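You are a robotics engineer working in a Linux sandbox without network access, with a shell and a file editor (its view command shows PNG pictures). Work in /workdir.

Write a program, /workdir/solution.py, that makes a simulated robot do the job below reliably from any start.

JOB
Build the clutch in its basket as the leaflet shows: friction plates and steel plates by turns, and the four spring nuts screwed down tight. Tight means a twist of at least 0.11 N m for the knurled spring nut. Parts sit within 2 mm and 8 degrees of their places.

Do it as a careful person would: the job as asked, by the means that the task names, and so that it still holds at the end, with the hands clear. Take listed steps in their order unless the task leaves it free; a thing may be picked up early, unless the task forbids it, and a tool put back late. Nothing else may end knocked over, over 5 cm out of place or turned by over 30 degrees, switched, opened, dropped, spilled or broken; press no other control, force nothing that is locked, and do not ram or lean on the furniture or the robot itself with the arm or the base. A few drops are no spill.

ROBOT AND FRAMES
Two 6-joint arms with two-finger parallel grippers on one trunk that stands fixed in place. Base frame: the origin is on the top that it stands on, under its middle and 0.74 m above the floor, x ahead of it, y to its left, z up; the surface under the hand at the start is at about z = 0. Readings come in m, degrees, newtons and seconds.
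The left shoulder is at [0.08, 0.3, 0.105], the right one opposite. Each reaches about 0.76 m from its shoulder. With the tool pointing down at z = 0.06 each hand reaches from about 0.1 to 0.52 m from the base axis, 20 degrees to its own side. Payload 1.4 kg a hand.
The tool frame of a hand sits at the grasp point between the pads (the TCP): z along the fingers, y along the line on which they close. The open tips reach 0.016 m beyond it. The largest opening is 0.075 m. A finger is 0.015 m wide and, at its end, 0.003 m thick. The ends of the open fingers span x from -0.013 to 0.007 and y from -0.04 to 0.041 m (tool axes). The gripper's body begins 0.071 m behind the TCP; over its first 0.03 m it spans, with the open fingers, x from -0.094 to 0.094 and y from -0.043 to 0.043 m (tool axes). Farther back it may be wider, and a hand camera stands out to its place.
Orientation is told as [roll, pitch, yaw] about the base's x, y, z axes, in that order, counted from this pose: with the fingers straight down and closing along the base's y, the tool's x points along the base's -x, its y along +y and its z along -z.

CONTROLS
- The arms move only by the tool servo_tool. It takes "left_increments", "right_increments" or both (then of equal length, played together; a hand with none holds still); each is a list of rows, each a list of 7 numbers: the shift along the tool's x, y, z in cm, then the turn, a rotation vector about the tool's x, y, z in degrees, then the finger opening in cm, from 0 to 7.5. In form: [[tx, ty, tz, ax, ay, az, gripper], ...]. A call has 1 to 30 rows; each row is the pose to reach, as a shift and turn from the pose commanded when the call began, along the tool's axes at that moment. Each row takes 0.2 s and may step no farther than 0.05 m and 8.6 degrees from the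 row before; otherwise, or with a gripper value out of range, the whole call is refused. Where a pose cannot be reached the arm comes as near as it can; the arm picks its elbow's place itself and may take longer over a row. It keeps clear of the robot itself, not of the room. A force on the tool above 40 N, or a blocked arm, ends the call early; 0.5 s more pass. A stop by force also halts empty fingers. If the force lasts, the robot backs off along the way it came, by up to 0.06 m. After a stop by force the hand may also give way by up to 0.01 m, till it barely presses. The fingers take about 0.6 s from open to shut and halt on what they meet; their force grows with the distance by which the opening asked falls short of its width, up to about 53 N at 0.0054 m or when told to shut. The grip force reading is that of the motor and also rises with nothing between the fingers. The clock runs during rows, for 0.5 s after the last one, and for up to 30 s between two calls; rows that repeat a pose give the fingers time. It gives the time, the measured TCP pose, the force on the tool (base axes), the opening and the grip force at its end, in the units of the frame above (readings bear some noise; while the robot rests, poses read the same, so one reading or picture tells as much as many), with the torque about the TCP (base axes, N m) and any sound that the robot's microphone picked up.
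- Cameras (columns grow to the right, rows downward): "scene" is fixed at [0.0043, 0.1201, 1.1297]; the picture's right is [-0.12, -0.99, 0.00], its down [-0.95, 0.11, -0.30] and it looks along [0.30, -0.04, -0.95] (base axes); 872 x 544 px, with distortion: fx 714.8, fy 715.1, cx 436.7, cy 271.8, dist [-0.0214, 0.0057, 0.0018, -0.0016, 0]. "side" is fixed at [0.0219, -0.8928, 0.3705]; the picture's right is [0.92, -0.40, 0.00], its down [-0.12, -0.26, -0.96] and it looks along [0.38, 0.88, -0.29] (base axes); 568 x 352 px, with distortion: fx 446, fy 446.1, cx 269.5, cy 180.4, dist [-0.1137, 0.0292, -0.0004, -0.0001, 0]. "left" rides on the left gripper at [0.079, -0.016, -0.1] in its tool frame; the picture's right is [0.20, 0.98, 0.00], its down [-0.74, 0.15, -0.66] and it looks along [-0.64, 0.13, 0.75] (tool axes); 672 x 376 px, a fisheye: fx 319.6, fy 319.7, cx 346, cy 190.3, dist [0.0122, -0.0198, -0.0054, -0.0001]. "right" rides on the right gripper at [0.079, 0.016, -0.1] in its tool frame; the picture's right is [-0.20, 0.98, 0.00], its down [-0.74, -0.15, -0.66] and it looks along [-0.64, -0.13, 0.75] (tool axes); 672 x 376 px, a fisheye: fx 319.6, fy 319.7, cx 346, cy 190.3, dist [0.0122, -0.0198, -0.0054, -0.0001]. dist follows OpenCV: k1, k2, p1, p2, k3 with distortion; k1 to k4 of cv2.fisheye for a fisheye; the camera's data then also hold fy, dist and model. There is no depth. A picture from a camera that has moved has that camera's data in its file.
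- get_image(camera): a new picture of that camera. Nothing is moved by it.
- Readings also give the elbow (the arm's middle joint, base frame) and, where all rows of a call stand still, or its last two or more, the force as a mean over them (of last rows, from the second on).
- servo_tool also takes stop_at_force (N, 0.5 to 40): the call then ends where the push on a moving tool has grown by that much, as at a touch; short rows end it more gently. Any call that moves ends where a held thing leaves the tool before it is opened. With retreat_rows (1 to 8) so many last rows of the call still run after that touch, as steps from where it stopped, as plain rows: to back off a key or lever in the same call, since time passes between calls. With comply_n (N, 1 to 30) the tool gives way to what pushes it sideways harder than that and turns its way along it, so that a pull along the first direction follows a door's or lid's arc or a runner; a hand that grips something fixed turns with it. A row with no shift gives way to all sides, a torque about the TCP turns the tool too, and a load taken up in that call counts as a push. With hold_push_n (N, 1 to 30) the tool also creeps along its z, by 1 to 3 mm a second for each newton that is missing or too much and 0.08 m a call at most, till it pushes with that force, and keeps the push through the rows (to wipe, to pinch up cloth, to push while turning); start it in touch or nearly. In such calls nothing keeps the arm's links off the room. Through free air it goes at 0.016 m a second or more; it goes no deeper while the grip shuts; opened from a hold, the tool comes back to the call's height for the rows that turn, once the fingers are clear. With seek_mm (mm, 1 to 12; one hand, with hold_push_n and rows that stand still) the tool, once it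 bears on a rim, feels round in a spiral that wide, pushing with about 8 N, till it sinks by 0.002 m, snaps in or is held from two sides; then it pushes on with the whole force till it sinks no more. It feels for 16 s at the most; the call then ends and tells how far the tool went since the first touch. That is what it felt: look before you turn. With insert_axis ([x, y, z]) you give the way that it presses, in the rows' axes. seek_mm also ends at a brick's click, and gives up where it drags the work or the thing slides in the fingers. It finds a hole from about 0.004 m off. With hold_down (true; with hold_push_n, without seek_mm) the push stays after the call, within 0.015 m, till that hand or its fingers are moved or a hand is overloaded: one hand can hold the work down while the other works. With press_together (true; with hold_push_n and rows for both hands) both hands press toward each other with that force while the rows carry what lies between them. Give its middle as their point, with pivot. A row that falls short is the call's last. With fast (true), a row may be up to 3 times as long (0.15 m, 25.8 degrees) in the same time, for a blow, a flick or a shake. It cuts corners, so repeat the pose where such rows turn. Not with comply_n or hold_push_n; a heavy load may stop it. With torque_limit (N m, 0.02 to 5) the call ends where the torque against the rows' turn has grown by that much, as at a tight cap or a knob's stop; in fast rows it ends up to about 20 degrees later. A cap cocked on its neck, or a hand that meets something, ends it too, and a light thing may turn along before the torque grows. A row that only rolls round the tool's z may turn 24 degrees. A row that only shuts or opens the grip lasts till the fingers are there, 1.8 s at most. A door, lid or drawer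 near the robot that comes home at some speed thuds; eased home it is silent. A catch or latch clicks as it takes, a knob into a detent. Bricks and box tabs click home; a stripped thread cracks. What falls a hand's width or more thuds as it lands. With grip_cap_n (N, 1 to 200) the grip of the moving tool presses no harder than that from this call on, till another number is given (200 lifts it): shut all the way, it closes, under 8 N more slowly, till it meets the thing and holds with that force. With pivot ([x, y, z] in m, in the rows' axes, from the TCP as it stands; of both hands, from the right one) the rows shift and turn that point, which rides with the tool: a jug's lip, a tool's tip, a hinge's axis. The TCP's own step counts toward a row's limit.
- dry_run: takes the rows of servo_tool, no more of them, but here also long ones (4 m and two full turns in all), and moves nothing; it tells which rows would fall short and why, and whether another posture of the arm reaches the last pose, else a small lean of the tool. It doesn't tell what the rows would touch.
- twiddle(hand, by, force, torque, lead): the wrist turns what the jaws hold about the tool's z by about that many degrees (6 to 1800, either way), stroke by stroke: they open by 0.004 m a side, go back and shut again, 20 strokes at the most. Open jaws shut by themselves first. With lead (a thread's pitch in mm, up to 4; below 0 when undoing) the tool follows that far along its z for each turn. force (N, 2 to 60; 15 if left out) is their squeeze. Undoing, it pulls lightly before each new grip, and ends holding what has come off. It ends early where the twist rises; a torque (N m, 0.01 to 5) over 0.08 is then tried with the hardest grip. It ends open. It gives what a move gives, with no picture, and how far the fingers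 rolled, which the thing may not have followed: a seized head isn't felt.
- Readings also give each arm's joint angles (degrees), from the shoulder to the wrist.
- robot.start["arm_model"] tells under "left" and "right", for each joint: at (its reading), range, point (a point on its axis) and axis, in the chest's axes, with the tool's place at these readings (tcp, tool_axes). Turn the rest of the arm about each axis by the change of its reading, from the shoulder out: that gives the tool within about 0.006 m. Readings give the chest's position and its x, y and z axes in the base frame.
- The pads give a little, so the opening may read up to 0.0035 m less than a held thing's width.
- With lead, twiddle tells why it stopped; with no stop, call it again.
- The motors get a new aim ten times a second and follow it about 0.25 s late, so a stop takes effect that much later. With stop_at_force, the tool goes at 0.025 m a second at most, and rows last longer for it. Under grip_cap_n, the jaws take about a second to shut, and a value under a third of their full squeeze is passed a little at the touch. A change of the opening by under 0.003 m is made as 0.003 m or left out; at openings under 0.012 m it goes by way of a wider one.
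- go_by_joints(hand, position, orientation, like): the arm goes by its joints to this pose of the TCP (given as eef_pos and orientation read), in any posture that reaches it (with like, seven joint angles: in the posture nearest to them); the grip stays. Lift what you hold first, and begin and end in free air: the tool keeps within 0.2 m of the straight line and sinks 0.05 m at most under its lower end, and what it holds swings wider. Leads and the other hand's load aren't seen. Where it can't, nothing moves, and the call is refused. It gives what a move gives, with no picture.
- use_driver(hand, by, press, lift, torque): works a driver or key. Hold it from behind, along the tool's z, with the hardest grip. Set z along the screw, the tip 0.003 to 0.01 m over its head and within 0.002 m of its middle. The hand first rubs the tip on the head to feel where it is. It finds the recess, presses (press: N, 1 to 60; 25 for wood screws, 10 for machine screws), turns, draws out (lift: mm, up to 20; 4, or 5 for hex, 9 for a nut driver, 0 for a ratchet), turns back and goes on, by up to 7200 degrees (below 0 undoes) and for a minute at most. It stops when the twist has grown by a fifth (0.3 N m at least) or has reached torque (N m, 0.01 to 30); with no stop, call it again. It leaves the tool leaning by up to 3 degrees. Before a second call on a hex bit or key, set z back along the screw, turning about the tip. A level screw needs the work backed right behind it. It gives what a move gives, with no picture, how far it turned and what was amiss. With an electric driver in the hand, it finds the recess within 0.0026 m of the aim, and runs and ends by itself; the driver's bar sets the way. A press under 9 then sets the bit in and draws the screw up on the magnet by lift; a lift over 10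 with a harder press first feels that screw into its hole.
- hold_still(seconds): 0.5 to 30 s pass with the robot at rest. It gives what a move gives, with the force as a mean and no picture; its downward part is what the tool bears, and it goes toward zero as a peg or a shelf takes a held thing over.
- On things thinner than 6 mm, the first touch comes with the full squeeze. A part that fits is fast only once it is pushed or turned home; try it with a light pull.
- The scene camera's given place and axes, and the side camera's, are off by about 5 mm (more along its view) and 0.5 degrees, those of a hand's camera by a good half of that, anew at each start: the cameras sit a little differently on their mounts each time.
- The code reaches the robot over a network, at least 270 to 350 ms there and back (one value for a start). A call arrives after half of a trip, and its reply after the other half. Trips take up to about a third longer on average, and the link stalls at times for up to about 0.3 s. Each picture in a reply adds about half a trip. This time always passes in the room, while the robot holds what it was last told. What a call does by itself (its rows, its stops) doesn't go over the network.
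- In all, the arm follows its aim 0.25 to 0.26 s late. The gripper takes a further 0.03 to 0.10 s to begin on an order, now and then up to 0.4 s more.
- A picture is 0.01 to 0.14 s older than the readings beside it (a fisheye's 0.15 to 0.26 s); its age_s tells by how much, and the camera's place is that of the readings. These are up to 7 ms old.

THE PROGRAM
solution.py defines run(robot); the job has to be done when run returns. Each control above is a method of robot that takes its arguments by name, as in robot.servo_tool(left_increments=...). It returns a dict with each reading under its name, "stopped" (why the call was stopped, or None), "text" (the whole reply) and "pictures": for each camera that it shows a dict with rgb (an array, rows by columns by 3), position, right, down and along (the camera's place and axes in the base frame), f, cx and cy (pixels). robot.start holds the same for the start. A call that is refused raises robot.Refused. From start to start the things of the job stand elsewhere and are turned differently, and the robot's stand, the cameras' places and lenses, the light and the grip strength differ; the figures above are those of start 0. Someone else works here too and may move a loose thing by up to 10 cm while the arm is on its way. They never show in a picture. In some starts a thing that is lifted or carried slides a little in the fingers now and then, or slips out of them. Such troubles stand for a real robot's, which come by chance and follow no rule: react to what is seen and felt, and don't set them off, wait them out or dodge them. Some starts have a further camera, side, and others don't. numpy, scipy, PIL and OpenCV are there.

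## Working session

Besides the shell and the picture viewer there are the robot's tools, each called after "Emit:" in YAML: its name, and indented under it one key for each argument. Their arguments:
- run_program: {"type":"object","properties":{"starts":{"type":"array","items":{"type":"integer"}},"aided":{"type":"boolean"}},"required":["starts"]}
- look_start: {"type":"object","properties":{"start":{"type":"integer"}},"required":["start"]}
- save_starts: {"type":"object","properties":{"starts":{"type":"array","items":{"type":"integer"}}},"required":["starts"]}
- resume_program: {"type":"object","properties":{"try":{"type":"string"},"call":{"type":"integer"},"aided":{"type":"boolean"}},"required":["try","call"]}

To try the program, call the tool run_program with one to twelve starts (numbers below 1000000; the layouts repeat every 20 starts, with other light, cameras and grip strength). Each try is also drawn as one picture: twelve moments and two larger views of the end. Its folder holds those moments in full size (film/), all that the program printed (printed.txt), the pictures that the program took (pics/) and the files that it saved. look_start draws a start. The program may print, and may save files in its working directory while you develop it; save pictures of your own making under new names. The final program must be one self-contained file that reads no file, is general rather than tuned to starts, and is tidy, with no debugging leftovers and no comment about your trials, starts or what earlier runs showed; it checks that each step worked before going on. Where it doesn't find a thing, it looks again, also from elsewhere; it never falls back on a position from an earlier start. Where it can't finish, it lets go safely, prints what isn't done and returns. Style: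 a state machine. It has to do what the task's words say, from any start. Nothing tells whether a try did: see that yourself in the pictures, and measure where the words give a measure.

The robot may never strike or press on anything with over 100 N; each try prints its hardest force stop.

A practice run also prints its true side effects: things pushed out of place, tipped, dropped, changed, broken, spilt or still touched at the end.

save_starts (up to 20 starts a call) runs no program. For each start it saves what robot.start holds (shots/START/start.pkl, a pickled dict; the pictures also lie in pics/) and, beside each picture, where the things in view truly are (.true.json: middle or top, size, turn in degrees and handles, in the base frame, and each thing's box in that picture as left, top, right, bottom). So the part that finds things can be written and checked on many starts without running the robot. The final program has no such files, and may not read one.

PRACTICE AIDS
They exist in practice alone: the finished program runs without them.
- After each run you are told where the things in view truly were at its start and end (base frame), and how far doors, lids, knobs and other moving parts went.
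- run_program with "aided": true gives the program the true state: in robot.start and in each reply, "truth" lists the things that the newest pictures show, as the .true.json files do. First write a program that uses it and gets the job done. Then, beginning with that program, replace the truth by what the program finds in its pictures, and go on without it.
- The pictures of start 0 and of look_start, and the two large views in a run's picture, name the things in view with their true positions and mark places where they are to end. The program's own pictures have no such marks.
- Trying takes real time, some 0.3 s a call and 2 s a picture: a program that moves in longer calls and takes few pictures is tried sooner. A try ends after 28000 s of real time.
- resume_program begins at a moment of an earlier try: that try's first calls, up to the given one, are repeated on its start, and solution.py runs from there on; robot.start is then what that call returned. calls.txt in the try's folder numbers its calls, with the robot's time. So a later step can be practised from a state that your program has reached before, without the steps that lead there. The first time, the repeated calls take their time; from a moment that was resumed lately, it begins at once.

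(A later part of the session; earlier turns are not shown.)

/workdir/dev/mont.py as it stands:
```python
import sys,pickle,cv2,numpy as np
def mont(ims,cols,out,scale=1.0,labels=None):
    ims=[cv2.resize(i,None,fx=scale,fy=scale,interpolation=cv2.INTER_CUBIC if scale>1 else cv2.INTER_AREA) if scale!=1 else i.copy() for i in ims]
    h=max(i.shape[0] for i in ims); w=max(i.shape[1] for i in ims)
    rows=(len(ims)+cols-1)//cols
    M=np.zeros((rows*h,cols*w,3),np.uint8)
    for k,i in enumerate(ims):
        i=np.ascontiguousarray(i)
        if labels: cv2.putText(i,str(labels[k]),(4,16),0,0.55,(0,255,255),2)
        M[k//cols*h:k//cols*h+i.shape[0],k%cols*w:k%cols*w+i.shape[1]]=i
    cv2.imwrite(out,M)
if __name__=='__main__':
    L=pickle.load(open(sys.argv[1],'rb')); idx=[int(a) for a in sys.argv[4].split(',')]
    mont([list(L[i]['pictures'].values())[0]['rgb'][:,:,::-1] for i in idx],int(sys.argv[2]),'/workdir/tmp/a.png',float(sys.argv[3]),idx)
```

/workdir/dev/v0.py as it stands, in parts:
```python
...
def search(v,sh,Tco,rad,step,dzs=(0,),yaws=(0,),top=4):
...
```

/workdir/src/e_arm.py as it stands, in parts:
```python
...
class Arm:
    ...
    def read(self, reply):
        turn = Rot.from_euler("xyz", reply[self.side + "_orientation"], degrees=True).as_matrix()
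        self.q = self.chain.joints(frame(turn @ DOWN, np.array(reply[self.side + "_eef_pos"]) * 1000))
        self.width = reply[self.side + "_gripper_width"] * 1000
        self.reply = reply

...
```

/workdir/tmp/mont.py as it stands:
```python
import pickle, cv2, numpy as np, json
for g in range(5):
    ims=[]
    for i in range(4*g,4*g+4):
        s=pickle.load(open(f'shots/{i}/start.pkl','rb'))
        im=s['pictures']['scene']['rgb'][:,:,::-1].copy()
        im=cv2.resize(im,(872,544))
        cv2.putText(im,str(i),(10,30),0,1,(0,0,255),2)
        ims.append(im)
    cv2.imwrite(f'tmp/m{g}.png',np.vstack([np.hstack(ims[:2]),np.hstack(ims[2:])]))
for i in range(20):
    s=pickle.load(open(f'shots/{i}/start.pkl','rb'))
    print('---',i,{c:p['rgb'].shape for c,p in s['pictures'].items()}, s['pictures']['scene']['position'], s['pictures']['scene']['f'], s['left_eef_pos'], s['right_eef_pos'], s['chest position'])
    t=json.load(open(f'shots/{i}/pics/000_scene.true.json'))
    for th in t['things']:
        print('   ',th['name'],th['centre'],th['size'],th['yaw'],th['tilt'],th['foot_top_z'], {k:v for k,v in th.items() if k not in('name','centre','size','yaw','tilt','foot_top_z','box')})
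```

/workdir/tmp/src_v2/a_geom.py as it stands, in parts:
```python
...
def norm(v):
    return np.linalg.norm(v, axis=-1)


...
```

Emit:
run_program:
  starts: [21,22,23,24,25,26,27,28,29,30,32,33]

```text
start 21: the program ran to its end; ended at 1499 s after 593 calls; force stops 0; side effects: none; picture: runs/023_start21/film.png
truly, at the start (base frame, m): clutch basket middle [0.305, -0.037, 0.035], turned -91.0 degrees; hub spacer middle [0.101, 0.032, 0.004], turned 13.0 degrees; clutch hub middle [0.466, 0.004, 0.032], turned -92.0 degrees; friction plate middle [0.289, 0.35, 0.019], turned -92.0 degrees; steel plate middle [0.263, -0.316, 0.018], turned -92.0 degrees; friction plate middle [0.284, 0.206, 0.019], turned -92.0 degrees; steel plate middle [0.259, -0.459, 0.018], turned -92.0 degrees; friction plate middle [0.433, 0.344, 0.019], turned -92.0 degrees; steel plate middle [0.407, -0.32, 0.018], turned -92.0 degrees; friction plate middle [0.428, 0.2, 0.019], turned -92.0 degrees; red pressure plate middle [0.424, -0.442, 0.027], turned -101.0 degrees; lifter bearing middle [0.407, -0.222, 0.015], turned -92.0 degrees; lifter pin middle [0.207, -0.217, 0.022], turned -13.0 degrees; clutch spring middle [0.185, 0.04, 0.011], turned -53.0 degrees; clutch spring middle [0.283, 0.108, 0.02], turned -92.0 degrees; clutch spring middle [0.321, 0.064, 0.011], turned -12.0 degrees
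truly, at the end (base frame, m): clutch basket middle [0.305, -0.037, 0.035], turned -91.0 degrees; hub spacer middle [0.305, -0.038, 0.036], turned -65.0 degrees; clutch hub middle [0.305, -0.037, 0.072], turned -91.0 degrees; friction plate middle [0.305, -0.038, 0.051], turned -91.0 degrees; steel plate middle [0.305, -0.038, 0.053], turned 179.0 degrees; friction plate middle [0.305, -0.037, 0.046], turned 89.0 degrees; steel plate middle [0.305, -0.038, 0.048], turned -1.0 degrees; friction plate middle [0.305, -0.038, 0.056], turned -91.0 degrees; steel plate middle [0.306, -0.038, 0.059], turned 179.0 degrees; friction plate middle [0.305, -0.037, 0.061], turned -91.0 degrees; red pressure plate middle [0.306, -0.038, 0.075], turned -91.0 degrees; lifter bearing middle [0.306, -0.038, 0.087], turned 102.0 degrees; lifter pin middle [0.306, -0.037, 0.093], turned 124.0 degrees; clutch spring middle [0.285, -0.017, 0.082], turned -145.0 degrees; clutch spring middle [0.285, -0.057, 0.082], turned -75.0 degrees; clutch spring middle [0.324, -0.058, 0.082], turned -33.0 degrees
plan: no way to grasp the pin
t 1498 cpu 107

start 22: the program ran to its end; ended at 1304 s after 514 calls; force stops 0; side effects: none; picture: runs/023_start22/film.png
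truly, at the start (base frame, m): clutch basket middle [0.265, 0.072, 0.035], turned -3.0 degrees; hub spacer middle [0.596, 0.368, 0.004], turned 179.0 degrees; clutch hub middle [0.47, 0.06, 0.032], turned -90.0 degrees; friction plate middle [0.279, 0.438, 0.019], turned -90.0 degrees; steel plate middle [0.282, -0.196, 0.018], turned -96.0 degrees; friction plate middle [0.278, 0.294, 0.019], turned -90.0 degrees; steel plate middle [0.268, -0.339, 0.018], turned -96.0 degrees; friction plate middle [0.423, 0.437, 0.019], turned -90.0 degrees; steel plate middle [0.425, -0.21, 0.018], turned -96.0 degrees; friction plate middle [0.422, 0.293, 0.019], turned -90.0 degrees; red pressure plate middle [0.475, -0.386, 0.022], turned 102.0 degrees; lifter bearing middle [0.487, -0.031, 0.006], turned -159.0 degrees; lifter pin middle [0.473, 0.141, 0.013], turned -136.0 degrees; clutch spring middle [0.151, 0.147, 0.011], turned 110.0 degrees; clutch spring middle [0.281, 0.196, 0.02], turned -90.0 degrees; clutch spring middle [0.327, 0.195, 0.02], turned -90.0 degrees
truly, at the end (base frame, m): clutch basket middle [0.265, 0.072, 0.035], turned -3.0 degrees; clutch hub middle [0.265, 0.072, 0.072], turned 177.0 degrees; friction plate middle [0.265, 0.073, 0.046], turned 177.0 degrees; steel plate middle [0.265, 0.071, 0.048], turned -93.0 degrees; friction plate middle [0.264, 0.072, 0.056], turned 177.0 degrees; steel plate middle [0.264, 0.071, 0.053], turned -93.0 degrees; friction plate middle [0.264, 0.072, 0.061], turned 177.0 degrees; steel plate middle [0.265, 0.073, 0.059], turned -93.0 degrees; friction plate middle [0.264, 0.072, 0.051], turned 177.0 degrees; red pressure plate middle [0.265, 0.072, 0.075], turned -93.0 degrees; lifter bearing middle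 [0.265, 0.072, 0.087], turned -125.0 degrees; lifter pin middle [0.265, 0.072, 0.093], turned -139.0 degrees; clutch spring middle [0.245, 0.094, 0.082], turned 50.0 degrees; clutch spring middle [0.284, 0.05, 0.082], turned 140.0 degrees; clutch spring middle [0.244, 0.053, 0.082], turned 40.0 degrees; clutch spring middle [0.287, 0.091, 0.082], turned 15.0 degrees
pick: the fingers missed the hub
t 1303 cpu 86

start 23: the program ran to its end; ended at 1081 s after 434 calls; force stops 0; side effects: none; picture: runs/023_start23/film.png
truly, at the start (base frame, m): clutch basket middle [0.324, -0.036, 0.035], turned -90.0 degrees; hub spacer middle [0.643, 0.227, 0.004], turned -5.0 degrees; clutch hub middle [0.469, -0.047, 0.032], turned -90.0 degrees; friction plate middle [0.284, 0.342, 0.019], turned -95.0 degrees; steel plate middle [0.285, -0.268, 0.018], turned -94.0 degrees; friction plate middle [0.271, 0.199, 0.019], turned -95.0 degrees; steel plate middle [0.274, -0.412, 0.018], turned -94.0 degrees; friction plate middle [0.427, 0.33, 0.019], turned -95.0 degrees; steel plate middle [0.429, -0.279, 0.018], turned -94.0 degrees; friction plate middle [0.415, 0.186, 0.019], turned -95.0 degrees; red pressure plate middle [0.417, -0.395, 0.029], turned 165.0 degrees; lifter bearing middle [0.127, -0.2, 0.006], turned 16.0 degrees; lifter pin middle [0.199, -0.112, 0.013], turned 38.0 degrees; clutch spring middle [0.128, 0.171, 0.011], turned 22.0 degrees; clutch spring middle [0.276, 0.087, 0.02], turned 83.0 degrees; clutch spring middle [0.324, 0.081, 0.02], turned 72.0 degrees
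truly, at the end (base frame, m): clutch basket middle [0.324, -0.036, 0.035], turned -90.0 degrees; clutch hub middle [0.324, -0.035, 0.072], turned -89.0 degrees; friction plate middle [0.324, -0.035, 0.051], turned 91.0 degrees; steel plate middle [0.324, -0.035, 0.053], turned -180.0 degrees; friction plate middle [0.325, -0.036, 0.046], turned -150.0 degrees; steel plate middle [0.323, -0.035, 0.048], turned -179.0 degrees; friction plate middle [0.324, -0.035, 0.056], turned 90.0 degrees; steel plate middle [0.324, -0.035, 0.059], turned 180.0 degrees; friction plate middle [0.324, -0.035, 0.061], turned 90.0 degrees; red pressure plate middle [0.324, -0.035, 0.075], turned 1.0 degrees; lifter bearing middle [0.127, -0.2, 0.006], turned 16.0 degrees; lifter pin middle [0.199, -0.112, 0.013], turned 38.0 degrees; clutch spring middle [0.128, 0.171, 0.011], turned 22.0 degrees; clutch spring middle [0.277, 0.088, 0.02], turned 84.0 degrees; clutch spring middle [0.325, 0.081, 0.02], turned 72.0 degrees; clutch spring middle [0.358, 0.094, 0.02], turned -95.0 degrees
lower: the left arm stopped short: out of its reach
recover: the left arm stopped short: out of its reach
plan: the right arm stopped short: out of its reach
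pick: the left arm stopped short: out of its reach
recover: the left arm stopped short: out of its reach
recover: the left arm stopped short: out of its reach
recover: the left arm stopped short: out of its reach
recover: the left arm stopped short: out of its reach
recover: the left arm stopped short: out of its reach
recover: the left arm stopped short: out of its reach
recover: the left arm stopped short: out of its reach
Not done: bearing, pin, spring, spring, spring, spring, nut, nut, nut, nut
give_up: the left arm stopped short: out of its reach
t 1081 cpu 75

start 24: the program ran to its end; ended at 1506 s after 598 calls; force stops 0; side effects: none; picture: runs/023_start24/film.png
truly, at the start (base frame, m): clutch basket middle [0.313, 0.058, 0.035], turned -91.0 degrees; hub spacer middle [0.247, 0.168, 0.011], turned 174.0 degrees; clutch hub middle [0.469, 0.079, 0.032], turned -89.0 degrees; friction plate middle [0.283, 0.44, 0.019], turned -90.0 degrees; steel plate middle [0.262, -0.193, 0.018], turned -89.0 degrees; friction plate middle [0.283, 0.296, 0.019], turned -90.0 degrees; steel plate middle [0.266, -0.337, 0.018], turned -89.0 degrees; friction plate middle [0.427, 0.44, 0.019], turned -90.0 degrees; steel plate middle [0.406, -0.189, 0.018], turned -89.0 degrees; friction plate middle [0.427, 0.296, 0.019], turned -90.0 degrees; red pressure plate middle [0.406, -0.304, 0.029], turned 96.0 degrees; lifter bearing middle [0.551, -0.343, 0.006], turned 132.0 degrees; lifter pin middle [0.51, -0.211, 0.013], turned 164.0 degrees; clutch spring middle [0.168, 0.159, 0.011], turned -57.0 degrees; clutch spring middle [0.207, 0.069, 0.011], turned 42.0 degrees; clutch spring middle [0.33, 0.158, 0.011], turned -3.0 degrees
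truly, at the end (base frame, m): clutch basket middle [0.313, 0.058, 0.035], turned -91.0 degrees; hub spacer middle [0.313, 0.059, 0.036], turned -121.0 degrees; clutch hub middle [0.313, 0.058, 0.072], turned -90.0 degrees; friction plate middle [0.312, 0.058, 0.046], turned -90.0 degrees; steel plate middle [0.313, 0.058, 0.048], turned 179.0 degrees; friction plate middle [0.313, 0.058, 0.051], turned 90.0 degrees; steel plate middle [0.313, 0.058, 0.053], turned 150.0 degrees; friction plate middle [0.312, 0.059, 0.061], turned -90.0 degrees; steel plate middle [0.313, 0.059, 0.059], turned -180.0 degrees; friction plate middle [0.313, 0.058, 0.056], turned -91.0 degrees; red pressure plate middle [0.313, 0.058, 0.075], turned -180.0 degrees; lifter bearing middle [0.313, 0.059, 0.087], turned -41.0 degrees; lifter pin middle [0.313, 0.059, 0.093], turned -128.0 degrees; clutch spring middle [0.333, 0.078, 0.082], turned -52.0 degrees; clutch spring middle [0.292, 0.079, 0.082], turned 172.0 degrees; clutch spring middle [0.293, 0.038, 0.082], turned 134.0 degrees
choose: no spacer is to be seen
choose: no spacer is to be seen
align: the right arm stopped short: stopped in row 9 (right hand): the held thing left the tool; the commanded pose is now the measured one
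inspect: the spring is not where it was
t 1506 cpu 99

start 25: the program ran to its end; ended at 471 s after 181 calls; force stops 0; side effects: none; picture: runs/023_start25/film.png
truly, at the start (base frame, m): clutch basket middle [0.31, 0.06, 0.035], turned -90.0 degrees; hub spacer middle [0.205, 0.095, 0.004], turned -94.0 degrees; clutch hub middle [0.47, 0.06, 0.032], turned -90.0 degrees; friction plate middle [0.283, 0.44, 0.019], turned -90.0 degrees; steel plate middle [0.266, -0.213, 0.018], turned -87.0 degrees; friction plate middle [0.283, 0.296, 0.019], turned -90.0 degrees; steel plate middle [0.274, -0.356, 0.018], turned -87.0 degrees; friction plate middle [0.427, 0.44, 0.019], turned -90.0 degrees; steel plate middle [0.41, -0.205, 0.018], turned -87.0 degrees; friction plate middle [0.427, 0.296, 0.019], turned -90.0 degrees; red pressure plate middle [0.39, -0.414, 0.022], turned -15.0 degrees; lifter bearing middle [0.118, 0.001, 0.006], turned -82.0 degrees; lifter pin middle [0.536, -0.195, 0.013], turned 32.0 degrees; clutch spring middle [0.138, 0.123, 0.011], turned -38.0 degrees; clutch spring middle [0.286, 0.198, 0.02], turned -90.0 degrees; clutch spring middle [0.326, 0.164, 0.011], turned 70.0 degrees
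truly, at the end (base frame, m): clutch basket middle [0.31, 0.06, 0.035], turned -90.0 degrees; hub spacer middle [0.31, 0.06, 0.036], turned -107.0 degrees; clutch hub middle [0.31, 0.06, 0.072], turned -90.0 degrees; friction plate middle [0.31, 0.059, 0.046], turned -90.0 degrees; steel plate middle [0.31, 0.059, 0.059], turned 180.0 degrees; friction plate middle [0.283, 0.296, 0.019], turned -90.0 degrees; steel plate middle [0.274, -0.356, 0.018], turned -87.0 degrees; friction plate middle [0.427, 0.44, 0.019], turned -90.0 degrees; steel plate middle [0.41, -0.205, 0.018], turned -87.0 degrees; friction plate middle [0.427, 0.296, 0.019], turned -90.0 degrees; red pressure plate middle [0.39, -0.414, 0.022], turned -15.0 degrees; lifter bearing middle [0.118, 0.001, 0.006], turned -82.0 degrees; lifter pin middle [0.536, -0.195, 0.013], turned 32.0 degrees; clutch spring middle [0.138, 0.123, 0.011], turned -38.0 degrees; clutch spring middle [0.286, 0.198, 0.02], turned -90.0 degrees; clutch spring middle [0.326, 0.164, 0.011], turned 70.0 degrees
check: the steel plate does not sit in its place
Not done: steel plate, friction plate, steel plate, friction plate, steel plate, friction plate, pressure plate, bearing, pin, spring, spring, spring, spring, nut, nut, nut, nut
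t 471 cpu 35

start 26: the program ran to its end; ended at 1624 s after 651 calls; force stops 0; side effects: none; picture: runs/023_start26/film.png
truly, at the start (base frame, m): clutch basket middle [0.31, 0.11, 0.035], turned -90.0 degrees; hub spacer middle [0.471, 0.266, 0.01], turned -127.0 degrees; clutch hub middle [0.465, 0.132, 0.032], turned -85.0 degrees; friction plate middle [0.261, 0.506, 0.019], turned -80.0 degrees; steel plate middle [0.292, -0.141, 0.018], turned -89.0 degrees; friction plate middle [0.287, 0.365, 0.019], turned -80.0 degrees; steel plate middle [0.293, -0.285, 0.018], turned -89.0 degrees; friction plate middle [0.403, 0.532, 0.019], turned -80.0 degrees; steel plate middle [0.436, -0.14, 0.018], turned -89.0 degrees; friction plate middle [0.429, 0.391, 0.019], turned -80.0 degrees; red pressure plate middle [0.467, -0.255, 0.027], turned -26.0 degrees; lifter bearing middle [0.481, 0.021, 0.006], turned 171.0 degrees; lifter pin middle [0.182, 0.085, 0.013], turned -66.0 degrees; clutch spring middle [0.135, 0.172, 0.011], turned 159.0 degrees; clutch spring middle [0.328, 0.229, 0.008], turned -169.0 degrees; clutch spring middle [0.376, 0.238, 0.008], turned 10.0 degrees
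truly, at the end (base frame, m): clutch basket middle [0.31, 0.11, 0.035], turned -90.0 degrees; hub spacer middle [0.31, 0.11, 0.036], turned 65.0 degrees; clutch hub middle [0.31, 0.11, 0.072], turned 91.0 degrees; friction plate middle [0.31, 0.11, 0.046], turned -89.0 degrees; steel plate middle [0.309, 0.11, 0.048], turned 1.0 degrees; friction plate middle [0.31, 0.11, 0.051], turned -89.0 degrees; steel plate middle [0.31, 0.11, 0.053], turned -179.0 degrees; friction plate middle [0.31, 0.11, 0.061], turned 90.0 degrees; steel plate middle [0.311, 0.11, 0.059], turned -179.0 degrees; friction plate middle [0.31, 0.11, 0.056], turned -90.0 degrees; red pressure plate middle [0.31, 0.109, 0.075], turned 1.0 degrees; lifter bearing middle [0.31, 0.11, 0.087], turned -48.0 degrees; lifter pin middle [0.31, 0.11, 0.093], turned -42.0 degrees; clutch spring middle [0.33, 0.131, 0.082], turned 165.0 degrees; clutch spring middle [0.331, 0.09, 0.082], turned 163.0 degrees; clutch spring middle [0.289, 0.13, 0.082], turned 172.0 degrees
inspect: the spring is not where it was
survey: the left arm stopped short: out of its reach
t 1623 cpu 106

start 27: the program ran to its end; ended at 1528 s after 602 calls; force stops 0; side effects: none; picture: runs/023_start27/film.png
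truly, at the start (base frame, m): clutch basket middle [0.296, 0.001, 0.035], turned -91.0 degrees; hub spacer middle [0.485, 0.201, 0.013], turned 25.0 degrees; clutch hub middle [0.464, -0.017, 0.032], turned -93.0 degrees; friction plate middle [0.248, 0.417, 0.019], turned -79.0 degrees; steel plate middle [0.284, -0.25, 0.018], turned -84.0 degrees; friction plate middle [0.277, 0.276, 0.019], turned -79.0 degrees; steel plate middle [0.298, -0.393, 0.018], turned -84.0 degrees; friction plate middle [0.389, 0.445, 0.019], turned -79.0 degrees; steel plate middle [0.427, -0.235, 0.018], turned -84.0 degrees; friction plate middle [0.418, 0.304, 0.019], turned -79.0 degrees; red pressure plate middle [0.416, -0.404, 0.027], turned -118.0 degrees; lifter bearing middle [0.415, -0.138, 0.015], turned -84.0 degrees; lifter pin middle [0.22, -0.18, 0.022], turned 106.0 degrees; clutch spring middle [0.118, 0.098, 0.011], turned -165.0 degrees; clutch spring middle [0.313, 0.164, 0.02], turned 89.0 degrees; clutch spring middle [0.344, 0.189, 0.02], turned -79.0 degrees
truly, at the end (base frame, m): clutch basket middle [0.296, 0.001, 0.035], turned -91.0 degrees; clutch hub middle [0.296, 0.001, 0.072], turned -89.0 degrees; friction plate middle [0.296, 0.001, 0.046], turned -90.0 degrees; steel plate middle [0.296, 0.001, 0.053], turned -179.0 degrees; friction plate middle [0.296, 0.001, 0.051], turned 89.0 degrees; steel plate middle [0.296, 0.002, 0.048], turned 0.0 degrees; friction plate middle [0.296, 0.001, 0.061], turned -91.0 degrees; steel plate middle [0.296, 0.001, 0.059], turned 179.0 degrees; friction plate middle [0.295, 0.001, 0.056], turned -91.0 degrees; red pressure plate middle [0.296, 0.0, 0.075], turned 90.0 degrees; lifter bearing middle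 [0.296, 0.001, 0.087], turned 152.0 degrees; lifter pin middle [0.296, 0.001, 0.093], turned -63.0 degrees; clutch spring middle [0.317, -0.02, 0.082], turned 41.0 degrees; clutch spring middle [0.275, 0.021, 0.082], turned 111.0 degrees; clutch spring middle [0.276, -0.019, 0.082], turned 34.0 degrees; clutch spring middle [0.315, 0.022, 0.082], turned 12.0 degrees
t 1527 cpu 100

start 28: the program ran to its end; ended at 2143 s after 870 calls; force stops 0; side effects: none; picture: runs/023_start28/film.png
truly, at the start (base frame, m): clutch basket middle [0.308, 0.069, 0.035], turned -92.0 degrees; hub spacer middle [0.48, 0.148, 0.004], turned -153.0 degrees; clutch hub middle [0.47, 0.06, 0.032], turned -90.0 degrees; friction plate middle [0.29, 0.457, 0.019], turned -86.0 degrees; steel plate middle [0.274, -0.198, 0.018], turned -90.0 degrees; friction plate middle [0.299, 0.313, 0.019], turned -86.0 degrees; steel plate middle [0.274, -0.342, 0.018], turned -90.0 degrees; friction plate middle [0.434, 0.465, 0.019], turned -86.0 degrees; steel plate middle [0.418, -0.198, 0.018], turned -90.0 degrees; friction plate middle [0.443, 0.322, 0.019], turned -86.0 degrees; red pressure plate middle [0.426, -0.398, 0.024], turned -14.0 degrees; lifter bearing middle [0.57, -0.187, 0.006], turned 25.0 degrees; lifter pin middle [0.511, -0.102, 0.013], turned -42.0 degrees; clutch spring middle [0.156, 0.15, 0.011], turned 101.0 degrees; clutch spring middle [0.308, 0.215, 0.02], turned -86.0 degrees; clutch spring middle [0.354, 0.218, 0.02], turned -86.0 degrees
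truly, at the end (base frame, m): clutch basket middle [0.308, 0.069, 0.035], turned -92.0 degrees; hub spacer middle [0.308, 0.069, 0.036], turned 1.0 degrees; clutch hub middle [0.308, 0.069, 0.072], turned -92.0 degrees; friction plate middle [0.308, 0.069, 0.046], turned -92.0 degrees; steel plate middle [0.308, 0.069, 0.048], turned 178.0 degrees; friction plate middle [0.309, 0.069, 0.051], turned -92.0 degrees; steel plate middle [0.308, 0.069, 0.053], turned 179.0 degrees; friction plate middle [0.308, 0.069, 0.061], turned -92.0 degrees; steel plate middle [0.308, 0.068, 0.059], turned 178.0 degrees; friction plate middle [0.308, 0.069, 0.056], turned -92.0 degrees; red pressure plate middle [0.307, 0.069, 0.075], turned 177.0 degrees; lifter bearing middle [0.307, 0.069, 0.087], turned -21.0 degrees; lifter pin middle [0.307, 0.069, 0.093], turned 164.0 degrees; clutch spring middle [0.327, 0.047, 0.082], turned -144.0 degrees; clutch spring middle [0.288, 0.089, 0.082], turned -45.0 degrees; clutch spring middle [0.287, 0.049, 0.082], turned -138.0 degrees
align: the pin could not be lined up
align: the pin could not be lined up
align: the pin could not be lined up
align: the pin could not be lined up
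lower: the pin does not go in
lower: the pin does not go in
align: the pin could not be lined up
t 2143 cpu 112

start 29: the program ran to its end; ended at 1934 s after 765 calls; force stops 0; side effects: none; picture: runs/023_start29/film.png
truly, at the start (base frame, m): clutch basket middle [0.291, 0.058, 0.035], turned -90.0 degrees; hub spacer middle [0.444, 0.143, 0.004], turned 94.0 degrees; clutch hub middle [0.47, 0.06, 0.032], turned -90.0 degrees; friction plate middle [0.283, 0.44, 0.019], turned -90.0 degrees; steel plate middle [0.282, -0.212, 0.018], turned -94.0 degrees; friction plate middle [0.283, 0.296, 0.019], turned -90.0 degrees; steel plate middle [0.273, -0.356, 0.018], turned -94.0 degrees; friction plate middle [0.427, 0.44, 0.019], turned -90.0 degrees; steel plate middle [0.426, -0.223, 0.018], turned -94.0 degrees; friction plate middle [0.427, 0.296, 0.019], turned -90.0 degrees; red pressure plate middle [0.478, -0.355, 0.026], turned 179.0 degrees; lifter bearing middle [0.393, -0.368, 0.015], turned -8.0 degrees; lifter pin middle [0.492, -0.02, 0.013], turned -160.0 degrees; clutch spring middle [0.199, 0.249, 0.011], turned -32.0 degrees; clutch spring middle [0.278, 0.152, 0.008], turned -178.0 degrees; clutch spring middle [0.182, 0.11, 0.011], turned 22.0 degrees
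truly, at the end (base frame, m): clutch basket middle [0.291, 0.058, 0.035], turned -90.0 degrees; clutch hub middle [0.291, 0.057, 0.072], turned -91.0 degrees; friction plate middle [0.291, 0.058, 0.046], turned -91.0 degrees; steel plate middle [0.292, 0.057, 0.048], turned 179.0 degrees; friction plate middle [0.291, 0.057, 0.056], turned -91.0 degrees; steel plate middle [0.291, 0.057, 0.053], turned 179.0 degrees; friction plate middle [0.291, 0.058, 0.061], turned -91.0 degrees; steel plate middle [0.291, 0.058, 0.059], turned 180.0 degrees; friction plate middle [0.291, 0.057, 0.051], turned -91.0 degrees; red pressure plate middle [0.291, 0.058, 0.075], turned -91.0 degrees; lifter bearing middle [0.291, 0.058, 0.087], turned -108.0 degrees; lifter pin middle [0.292, 0.057, 0.093], turned 101.0 degrees; clutch spring middle [0.312, 0.077, 0.082], turned 150.0 degrees; clutch spring middle [0.271, 0.078, 0.082], turned 51.0 degrees; clutch spring middle [0.312, 0.037, 0.082], turned -11.0 degrees; clutch spring middle [0.271, 0.037, 0.082], turned -151.0 degrees
pick: the left arm stopped short: stopped in row 7 (left hand): the held thing left the tool; the commanded pose is now the measured one
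align: the pin could not be lined up
align: the pin could not be lined up
align: the pin could not be lined up
survey: the right arm stopped short: out of its reach
t 1934 cpu 111

start 30: the program ran to its end; ended at 1411 s after 564 calls; force stops 0; side effects: none; picture: runs/023_start30/film.png
truly, at the start (base frame, m): clutch basket middle [0.278, 0.067, 0.035], turned 9.0 degrees; hub spacer middle [0.454, 0.167, 0.004], turned -80.0 degrees; clutch hub middle [0.462, 0.055, 0.032], turned -93.0 degrees; friction plate middle [0.282, 0.492, 0.019], turned -97.0 degrees; steel plate middle [0.283, -0.177, 0.018], turned -90.0 degrees; friction plate middle [0.265, 0.349, 0.019], turned -97.0 degrees; steel plate middle [0.283, -0.321, 0.018], turned -90.0 degrees; friction plate middle [0.425, 0.475, 0.019], turned -97.0 degrees; steel plate middle [0.427, -0.177, 0.018], turned -90.0 degrees; friction plate middle [0.408, 0.332, 0.019], turned -97.0 degrees; red pressure plate middle [0.436, -0.366, 0.026], turned -142.0 degrees; lifter bearing middle [0.563, -0.236, 0.006], turned 7.0 degrees; lifter pin middle [0.449, -0.262, 0.022], turned 27.0 degrees; clutch spring middle [0.166, 0.251, 0.008], turned -99.0 degrees; clutch spring middle [0.256, 0.251, 0.02], turned -97.0 degrees; clutch spring middle [0.302, 0.246, 0.02], turned -97.0 degrees
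truly, at the end (base frame, m): clutch basket middle [0.278, 0.067, 0.035], turned 9.0 degrees; hub spacer middle [0.277, 0.067, 0.036], turned 13.0 degrees; clutch hub middle [0.278, 0.067, 0.072], turned 99.0 degrees; friction plate middle [0.278, 0.066, 0.046], turned -171.0 degrees; steel plate middle [0.278, 0.067, 0.048], turned 99.0 degrees; friction plate middle [0.278, 0.067, 0.056], turned 9.0 degrees; steel plate middle [0.278, 0.067, 0.053], turned -81.0 degrees; friction plate middle [0.277, 0.068, 0.061], turned -171.0 degrees; steel plate middle [0.278, 0.067, 0.059], turned 99.0 degrees; friction plate middle [0.278, 0.067, 0.051], turned -171.0 degrees; red pressure plate middle [0.278, 0.066, 0.075], turned 9.0 degrees; lifter bearing middle [0.278, 0.066, 0.087], turned 59.0 degrees; lifter pin middle [0.238, 0.066, 0.078], turned -78.0 degrees; clutch spring middle [0.166, 0.251, 0.008], turned -99.0 degrees; clutch spring middle [0.261, 0.044, 0.082], turned -100.0 degrees; clutch spring middle [0.254, 0.084, 0.082], turned -172.0 degrees
align: the pressure plate could not be lined up
inspect: the left hand cannot look at [162. 252.  14.]
inspect: the left hand cannot look at [162. 252.  14.]
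inspect: the left hand cannot look at [162. 252.  14.]
inspect: the left hand cannot look at [162. 252.  14.]
inspect: the left hand cannot look at [162. 252.  14.]
inspect: the left hand cannot look at [162. 252.  14.]
inspect: the left hand cannot look at [162. 252.  14.]
inspect: the left hand cannot look at [162. 252.  14.]
inspect: the left hand cannot look at [162. 252.  14.]
Not done: spring, nut, nut, nut, nut
t 1404 cpu 89

start 32: the program ran to its end; ended at 673 s after 266 calls; force stops 0; side effects: none; picture: runs/023_start32/film.png
truly, at the start (base frame, m): clutch basket middle [0.31, 0.01, 0.035], turned -90.0 degrees; hub spacer middle [0.476, 0.166, 0.011], turned 29.0 degrees; clutch hub middle [0.464, 0.039, 0.032], turned -88.0 degrees; friction plate middle [0.259, 0.42, 0.019], turned -85.0 degrees; steel plate middle [0.282, -0.267, 0.018], turned -86.0 degrees; friction plate middle [0.273, 0.276, 0.019], turned -85.0 degrees; steel plate middle [0.293, -0.411, 0.018], turned -86.0 degrees; friction plate middle [0.402, 0.433, 0.019], turned -85.0 degrees; steel plate middle [0.426, -0.256, 0.018], turned -86.0 degrees; friction plate middle [0.416, 0.29, 0.019], turned -85.0 degrees; red pressure plate middle [0.447, -0.452, 0.025], turned 75.0 degrees; lifter bearing middle [0.17, -0.04, 0.006], turned 19.0 degrees; lifter pin middle [0.499, -0.209, 0.013], turned 42.0 degrees; clutch spring middle [0.154, 0.061, 0.011], turned -162.0 degrees; clutch spring middle [0.285, 0.179, 0.02], turned -85.0 degrees; clutch spring middle [0.352, 0.136, 0.008], turned -174.0 degrees
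truly, at the end (base frame, m): clutch basket middle [0.31, 0.01, 0.035], turned -90.0 degrees; hub spacer middle [0.31, 0.01, 0.036], turned 132.0 degrees; clutch hub middle [0.31, 0.01, 0.072], turned 90.0 degrees; friction plate middle [0.31, 0.01, 0.046], turned -90.0 degrees; steel plate middle [0.31, 0.01, 0.061], turned -179.0 degrees; friction plate middle [0.31, 0.01, 0.051], turned 90.0 degrees; steel plate middle [0.31, 0.01, 0.048], turned -180.0 degrees; friction plate middle [0.402, 0.433, 0.019], turned -85.0 degrees; steel plate middle [0.426, -0.256, 0.018], turned -86.0 degrees; friction plate middle [0.416, 0.29, 0.019], turned -85.0 degrees; red pressure plate middle [0.447, -0.452, 0.025], turned 75.0 degrees; lifter bearing middle [0.17, -0.04, 0.006], turned 19.0 degrees; lifter pin middle [0.499, -0.209, 0.013], turned 42.0 degrees; clutch spring middle [0.154, 0.061, 0.011], turned -162.0 degrees; clutch spring middle [0.285, 0.179, 0.02], turned -85.0 degrees; clutch spring middle [0.352, 0.136, 0.008], turned -174.0 degrees
check: the steel plate does not sit in its place
Not done: steel plate, friction plate, steel plate, friction plate, pressure plate, bearing, pin, spring, spring, spring, spring, nut, nut, nut, nut
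t 673 cpu 47

start 33: the program ran to its end; ended at 1287 s after 510 calls; force stops 1, the hardest at 40 N; side effects: none; picture: runs/023_start33/film.png
truly, at the start (base frame, m): clutch basket middle [0.324, 0.012, 0.035], turned -91.0 degrees; hub spacer middle [0.476, 0.125, 0.012], turned -148.0 degrees; clutch hub middle [0.47, 0.01, 0.032], turned -90.0 degrees; friction plate middle [0.295, 0.404, 0.019], turned -93.0 degrees; steel plate middle [0.249, -0.218, 0.018], turned -88.0 degrees; friction plate middle [0.287, 0.26, 0.019], turned -93.0 degrees; steel plate middle [0.253, -0.362, 0.018], turned -88.0 degrees; friction plate middle [0.439, 0.396, 0.019], turned -93.0 degrees; steel plate middle [0.393, -0.214, 0.018], turned -88.0 degrees; friction plate middle [0.431, 0.253, 0.019], turned -93.0 degrees; red pressure plate middle [0.397, -0.358, 0.029], turned -88.0 degrees; lifter bearing middle [0.172, -0.124, 0.012], turned 113.0 degrees; lifter pin middle [0.496, -0.075, 0.013], turned 129.0 degrees; clutch spring middle [0.172, 0.134, 0.011], turned -158.0 degrees; clutch spring middle [0.21, 0.05, 0.011], turned -81.0 degrees; clutch spring middle [0.331, 0.16, 0.02], turned -93.0 degrees
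truly, at the end (base frame, m): clutch basket middle [0.324, 0.012, 0.035], turned -91.0 degrees; hub spacer middle [0.324, 0.012, 0.036], turned -149.0 degrees; clutch hub middle [0.324, 0.011, 0.072], turned -91.0 degrees; friction plate middle [0.324, 0.011, 0.046], turned -91.0 degrees; steel plate middle [0.324, 0.012, 0.053], turned 179.0 degrees; friction plate middle [0.324, 0.011, 0.051], turned -91.0 degrees; steel plate middle [0.324, 0.011, 0.059], turned 179.0 degrees; friction plate middle [0.324, 0.011, 0.061], turned -91.0 degrees; steel plate middle [0.324, 0.012, 0.048], turned 179.0 degrees; friction plate middle [0.324, 0.012, 0.056], turned -91.0 degrees; red pressure plate middle [0.323, 0.011, 0.075], turned -1.0 degrees; lifter bearing middle [0.323, 0.011, 0.087], turned -33.0 degrees; lifter pin middle [0.496, -0.075, 0.013], turned 129.0 degrees; clutch spring middle [0.172, 0.134, 0.011], turned -158.0 degrees; clutch spring middle [0.21, 0.05, 0.011], turned -81.0 degrees; clutch spring middle [0.331, 0.16, 0.02], turned -93.0 degrees
inspect: the pin is not where it was
inspect: the pin is not where it was
inspect: the right arm stopped short: out of its reach
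recover: the right arm stopped short: out of its reach
inspect: the pin is not where it was
inspect: the right arm stopped short: stopped in row 7 (right hand): the force on the tool passed its limit at 40 N (the readings are from after the stop); the commanded pose is now the measured one
inspect: the pin is not where it was
inspect: the pin is not where it was
inspect: the right arm stopped short: out of its reach
Not done: pin, spring, spring, spring, spring, nut, nut, nut, nut
give_up: the right arm stopped short: out of its reach
t 1287 cpu 81
```

```bash
cd /workdir; for s in 23 26 29 33; do echo == $s; for n in $(grep -B0 "out of its reach" -n runs/023_start$s/trace.txt | head -4 | cut -d: -f1); do :; done; python3 - $s <<'E'
import sys,re,numpy as np
L=open(f'/workdir/runs/023_start{sys.argv[1]}/moves.txt').read().split('\n'); c=0
for i,l in enumerate(L):
    m=re.search(r'LAG \[(.*?)\] q \[(.*?)\]',l)
    if m:
        a=np.array(m[1].split(),float); q=np.array(m[2].split(),float)
        if np.linalg.norm(a)>25 or np.abs(q).max()>5:
            c+=1
            if c<4: print(L[i-1][:260]); print('>>',l[:260])
E
done
```

```text
== 23
81 t205.1 lower servo l r10 g0.00 [335.1 -23.6  82.4] [5.0, 43.2, 63.9] w 30.6 ff 60 F [-3.6, 1.2, 0.8] M [0.05, -0.04, 0.04]  LAG [-0.  -0.4 -1.2] q [ 0.1  0.5 -0.  -0.  -0.7 -0.1] sag [ 0.  -0.2  0.2 -0.3 -0.4  0.1]
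>> 82 t209.6 lower servo l r18 g0.00 [334.3 -25.1  83. ] [3.4, 45.9, 62.7] w 30.6 ff 61 F [2.9, 3.4, 12.1] M [0.71, -0.09, -0.39]  LAG [ -2.    0.2 -31.7] q [-0.6  2.7  1.9 -3.4  2.3  0.9] sag [ 0.  -0.2  0.2 -0.3 -0.4  0.1]
82 t209.6 lower servo l r18 g0.00 [334.3 -25.1  83. ] [3.4, 45.9, 62.7] w 30.6 ff 61 F [2.9, 3.4, 12.1] M [0.71, -0.09, -0.39]  LAG [ -2.    0.2 -31.7] q [-0.6  2.7  1.9 -3.4  2.3  0.9] sag [ 0.  -0.2  0.2 -0.3 -0.4  0.1]
>> 83 t212.3 recover servo l r9 g0.00 [333.6 -25.5  84.5] [5.0, 44.2, 64.0] w 30.6 ff 60 F [-2.2, 1.9, -2.0] M [-0.1, 0.01, -0.01]  LAG [ 1.8 -0.4 35.1] q [ 0.5 -2.5 -3.1  4.  -2.  -0.9] sag [ 0.  -0.2  0.2 -0.3 -0.4  0.1]
391 t992.0 plan servo r r30 g7.50 [ 155.1 -481.3  149.5] [-5.6, -2.2, -42.6] w 74.8 ff 0 F [-0.7, 1.5, -2.7] M [-0.05, 0.03, 0.03] 
>> 392 t995.2 plan servo r r12 g7.50 [   3.9 -528.2  167.1] [-2.4, -8.1, -102.1] w 74.8 ff 0 F [0.8, 1.6, -2.7] M [0.03, 0.04, 0.02]  LAG [ 25.5 -11.5  -3.9] q [ 6.2  0.3  0.6 -2.   0.1 -1. ] sag [ 2.5  0.3  1.8 -1.2  0.2  0.8]
== 26
527 t1321.8 set_aside servo l r6 g0.00 [140.8  34.8  56.1] [-8.8, -46.4, -10.5] w 14.6 ff 59 F [-0.2, 0.2, 1.5] M [0.04, 0.03, -0.03]  LAG [ 0.7  1.8 -1.8] q [-0.2 -0.1  0.7 -0.5  0.5 -0.2] sag [ 0.1 -0.2 -0.1  0.1 -0.1 -0.1]
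>> 528 t1323.5 set_aside servo l r9 g0.00 [140.8  33.8  47. ] [-9.0, -46.4, -10.3] w 14.6 ff 58 F [-0.5, 0.5, 1.7] M [0.02, 0.05, 0.01]  LAG [  0.6   2.  -18. ] q [-0.3  1.8  3.4 -5.3  0.8  0.1] sag [ 0.  -0.4  0.2 -0.2  0.2 -0.1]
529 t1325.3 set_aside servo l r5 g0.00 [133.8  37.7  51.3] [-8.1, -46.3, -11.2] w 14.6 ff 59 F [0.6, -1.7, 0.9] M [0.08, 0.05, -0.08]  LAG [ -1.2   1.6 -16.6] q [-0.7  1.3  3.5 -4.8  0.8  1.1] sag [ 0.  -0.4  0.2 -0.2  0.2 -0.1]
>> 530 t1327.9 set_aside servo l r9 g0.00 [142.7  34.9  46.2] [-8.5, -46.7, -10.5] w 14.6 ff 59 F [-1.8, 0.1, 2.7] M [0.03, -0.07, 0.0]  LAG [ -0.8   2.2 -20.6] q [-0.1  1.9  3.8 -5.8 -0.2 -0.2] sag [ 0.  -0.4  0.2 -0.2  0.2 -0.1]
530 t1327.9 set_aside servo l r9 g0.00 [142.7  34.9  46.2] [-8.5, -46.7, -10.5] w 14.6 ff 59 F [-1.8, 0.1, 2.7] M [0.03, -0.07, 0.0]  LAG [ -0.8   2.2 -20.6] q [-0.1  1.9  3.8 -5.8 -0.2 -0.2] sag [ 0.  -0.4  0.2 -0.2  0.2 -0.1]
>> 531 t1329.8 set_aside servo l r5 g0.00 [131.8  38.4  49.4] [-8.2, -46.5, -11.0] w 14.6 ff 59 F [0.4, -2.1, 1.9] M [0.07, 0.05, -0.03]  LAG [ -0.5   0.7 -17.2] q [-0.4  1.5  3.4 -5.2  0.4  0.6] sag [ 0.  -0.4  0.2 -0.2  0.2 -0.1]
== 29
543 t1358.0 recover servo r r5 g0.00 [509.5  -6.3  44.9] [-6.2, 53.1, 140.2] w 13.4 ff 56 F [-1.7, -2.6, 4.6] M [0.19, 0.67, 0.15]  LAG [ -2.5  -0.4 -19.3] q [-0.   1.3  0.9 -1.3  1.5 -1.1] sag [-0.3 -0.1 -0.7  0.1 -0.7  0.2]
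>> 544 t1360.9 recover servo r r10 g0.00 [512.6  -7.6  44.9] [-5.3, 53.3, 141.5] w 13.4 ff 56 F [-0.7, 4.3, 9.7] M [0.35, 1.08, 0.2]  LAG [  4.7  -7.1 -26.6] q [-1.1  2.1  1.1 -2.9  1.7 -0.4] sag [-0.3 -0.1 -0.7  0.1 -0.7  0.2]
544 t1360.9 recover servo r r10 g0.00 [512.6  -7.6  44.9] [-5.3, 53.3, 141.5] w 13.4 ff 56 F [-0.7, 4.3, 9.7] M [0.35, 1.08, 0.2]  LAG [  4.7  -7.1 -26.6] q [-1.1  2.1  1.1 -2.9  1.7 -0.4] sag [-0.3 -0.1 -0.7  0.1 -0.7  0.2]
>> 545 t1363.2 recover servo r r6 g2.68 [514.5  -4.4  46.3] [-8.5, 53.3, 138.8] w 26.4 ff 0 F [-0.3, 2.9, 9.3] M [0.25, 0.95, -0.08]  LAG [  2.8 -10.3 -28. ] q [-1.2  2.2  1.1 -1.3  1.7 -0.1] sag [-0.3 -0.1 -0.7  0.1 -0.7  0.2]
545 t1363.2 recover servo r r6 g2.68 [514.5  -4.4  46.3] [-8.5, 53.3, 138.8] w 26.4 ff 0 F [-0.3, 2.9, 9.3] M [0.25, 0.95, -0.08]  LAG [  2.8 -10.3 -28. ] q [-1.2  2.2  1.1 -1.3  1.7 -0.1] sag [-0.3 -0.1 -0.7  0.1 -0.7  0.2]
>> 546 t1365.9 recover servo r r9 g2.68 [502.7  -3.8  47.9] [-7.2, 52.6, 138.7] w 26.4 ff 0 F [-3.1, -5.6, 0.4] M [-0.08, -0.1, 0.0]  LAG [-1.8  9.8 23.5] q [ 1.  -1.3 -2.2  1.7 -1.1 -0.1] sag [-0.5  0.2 -1.1  0.4 -0.1  0.2]
== 33
420 t1074.3 inspect servo r r4 g7.50 [ 675.  -318.1  145.9] [-38.9, 8.6, 106.2] w 74.6 ff 0 F [-4.8, 0.5, -1.5] M [-0.02, -0.08, -0.02]  LAG [0.3 0.6 0. ] q [ 0.   0.4 -1.   0.9  0.2  0.2] sag [ 0.1 -0.3  0.2 -0.4  0.2  0.3]
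>> 421 t1076.9 inspect servo r r9 g7.50 [ 711.8 -302.7   87.1] [-45.4, -5.4, 119.3] w 74.6 ff 0 F [-9.2, 0.2, 5.7] M [0.0, -0.14, -0.04]  LAG [  3.3   0.2 -29.6] q [ 0.1  2.6  1.2 -2.7 -0.2  0.2] sag [ 0.1 -0.3  0.2 -0.4  0.2  0.3]
422 t1079.0 recover servo r r6 g7.50 [ 711.8 -302.7   87.1] [-45.4, -5.4, 119.3] w 74.2 ff 0 F [-9.9, -0.3, 5.9] M [0.01, -0.24, -0.06]  LAG [0. 0. 0.] q [ 0.  0.  0.  0. -0.  0.] sag [ 0.1 -0.3  0.2 -0.4  0.2  0.3]
>> 423 t1081.2 recover servo r r7 g7.50 [ 700.8 -308.1   72.1] [-44.4, -6.0, 119.9] w 74.6 ff 0 F [6.2, 0.3, -0.4] M [0.02, 0.02, -0.03]  LAG [-4.3 -2.8 39.6] q [-0.4 -3.5 -1.4  3.   0.3  0.1] sag [ 0.1 -0.3  0.2 -0.4  0.2  0.3]
456 t1159.4 inspect servo r r4 g7.50 [ 675.3 -317.7  148.8] [-39.1, 8.9, 106.4] w 74.6 ff 0 F [-6.4, 0.1, -2.6] M [0.0, -0.1, -0.02]  LAG [-0.2  0.1 -2.7] q [-0.   0.4 -0.5  0.6  0.1  0. ] sag [ 0.2 -0.2 -0.3 -0.1  0.   0. ]
>> 457 t1161.6 inspect servo r r9 g7.50 [ 711.6 -302.3   87.4] [-44.1, -3.7, 117.7] w 74.6 ff 0 F [0.4, 0.0, -0.2] M [0.0, 0.03, 0.02]  LAG [  3.9  -0.2 -29.1] q [-0.7  2.9  0.8 -2.7  2.8  0.5] sag [ 0.2 -0.2 -0.3 -0.1  0.   0. ]
```

```bash
cd /workdir; sed -n 1,32p runs/023_start23/trace.txt | cut -c1-150; python3 dev/show.py 023_start23:23,24,25,26,27,28 3 1.6
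```

```text
0 t0 set_out 
7 t17 calibrate 
51 t131 choose spacer #1
51 t131 inspect 
    v20 spacer 0.00 at [643.5 217.4  14. ] tilt 0
    v20 spacer 0.63 at [651.8 216.5   3.2] tilt 1
55 t148 plan 
    left final cost 4.2 at [651.8 216.5   4. ] tilt 0 lean 40/40 goal z 37 gap 6 held [-4. -0. 14.] 1s
55 t148 pick 
    v22 spacer 0.65 n92 d [ 1.3  3.3 -0. ] [ 0.5 -0.1 -0. ]
    arrive 4 [ 0.9 -0.2  2.4]
    width 30.6 held [-6.  -0.  15.2]
69 t180 align 
    v23 spacer 0.70 n74 d [-1.4 -2.8 -0.4] [-0.5 -1.9 -0. ]
    v23 spacer 0.70 n74 d [-1.4 -2.8 -0.4] [-0.5 -1.9 -0. ]
    v23 basket 0.70 n396 d [-1.6 -1.8  0.3] [ 0.5 -0.5 -0.4]
    v24 spacer 0.68 n73 d [-0.1 -0.1 -0.4] [-0.3  1.1 -0. ]
    v24 spacer 0.68 n73 d [-0.1 -0.1 -0.4] [-0.3  1.1 -0. ]
    v24 basket 0.72 n389 d [-0.2 -0.9  0.4] [ 0.4 -0.5 -0. ]
    v25 spacer 0.70 n74 d [-0.1  0.1 -0.4] [-0.2 -1.2 -0. ]
    v25 spacer 0.70 n74 d [-0.1  0.1 -0.3] [ 0.  -2.2 -0.1]
    v25 basket 0.73 n397 d [-0.5 -1.2  0.3] [ 0.5 -0.5 -0.2]
    width 30.6 held [-4.3 -0.  18.1]
80 t202 lower 
    sink True lag -0.9 of 5.0 
  TROUBLE the left arm stopped short: out of its reach
82 t210 recover 
  TROUBLE the left arm stopped short: out of its reach
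83 t212 recover 
85 t216 align 
    v26 spacer 0.69 n76 d [-0.  -0.1 -0.1] [-0.1  1.   0. ]
    v26 spacer 0.75 n73 d [-0.1 -0.3  0.2] [-0.3  7.6  0.1]
```

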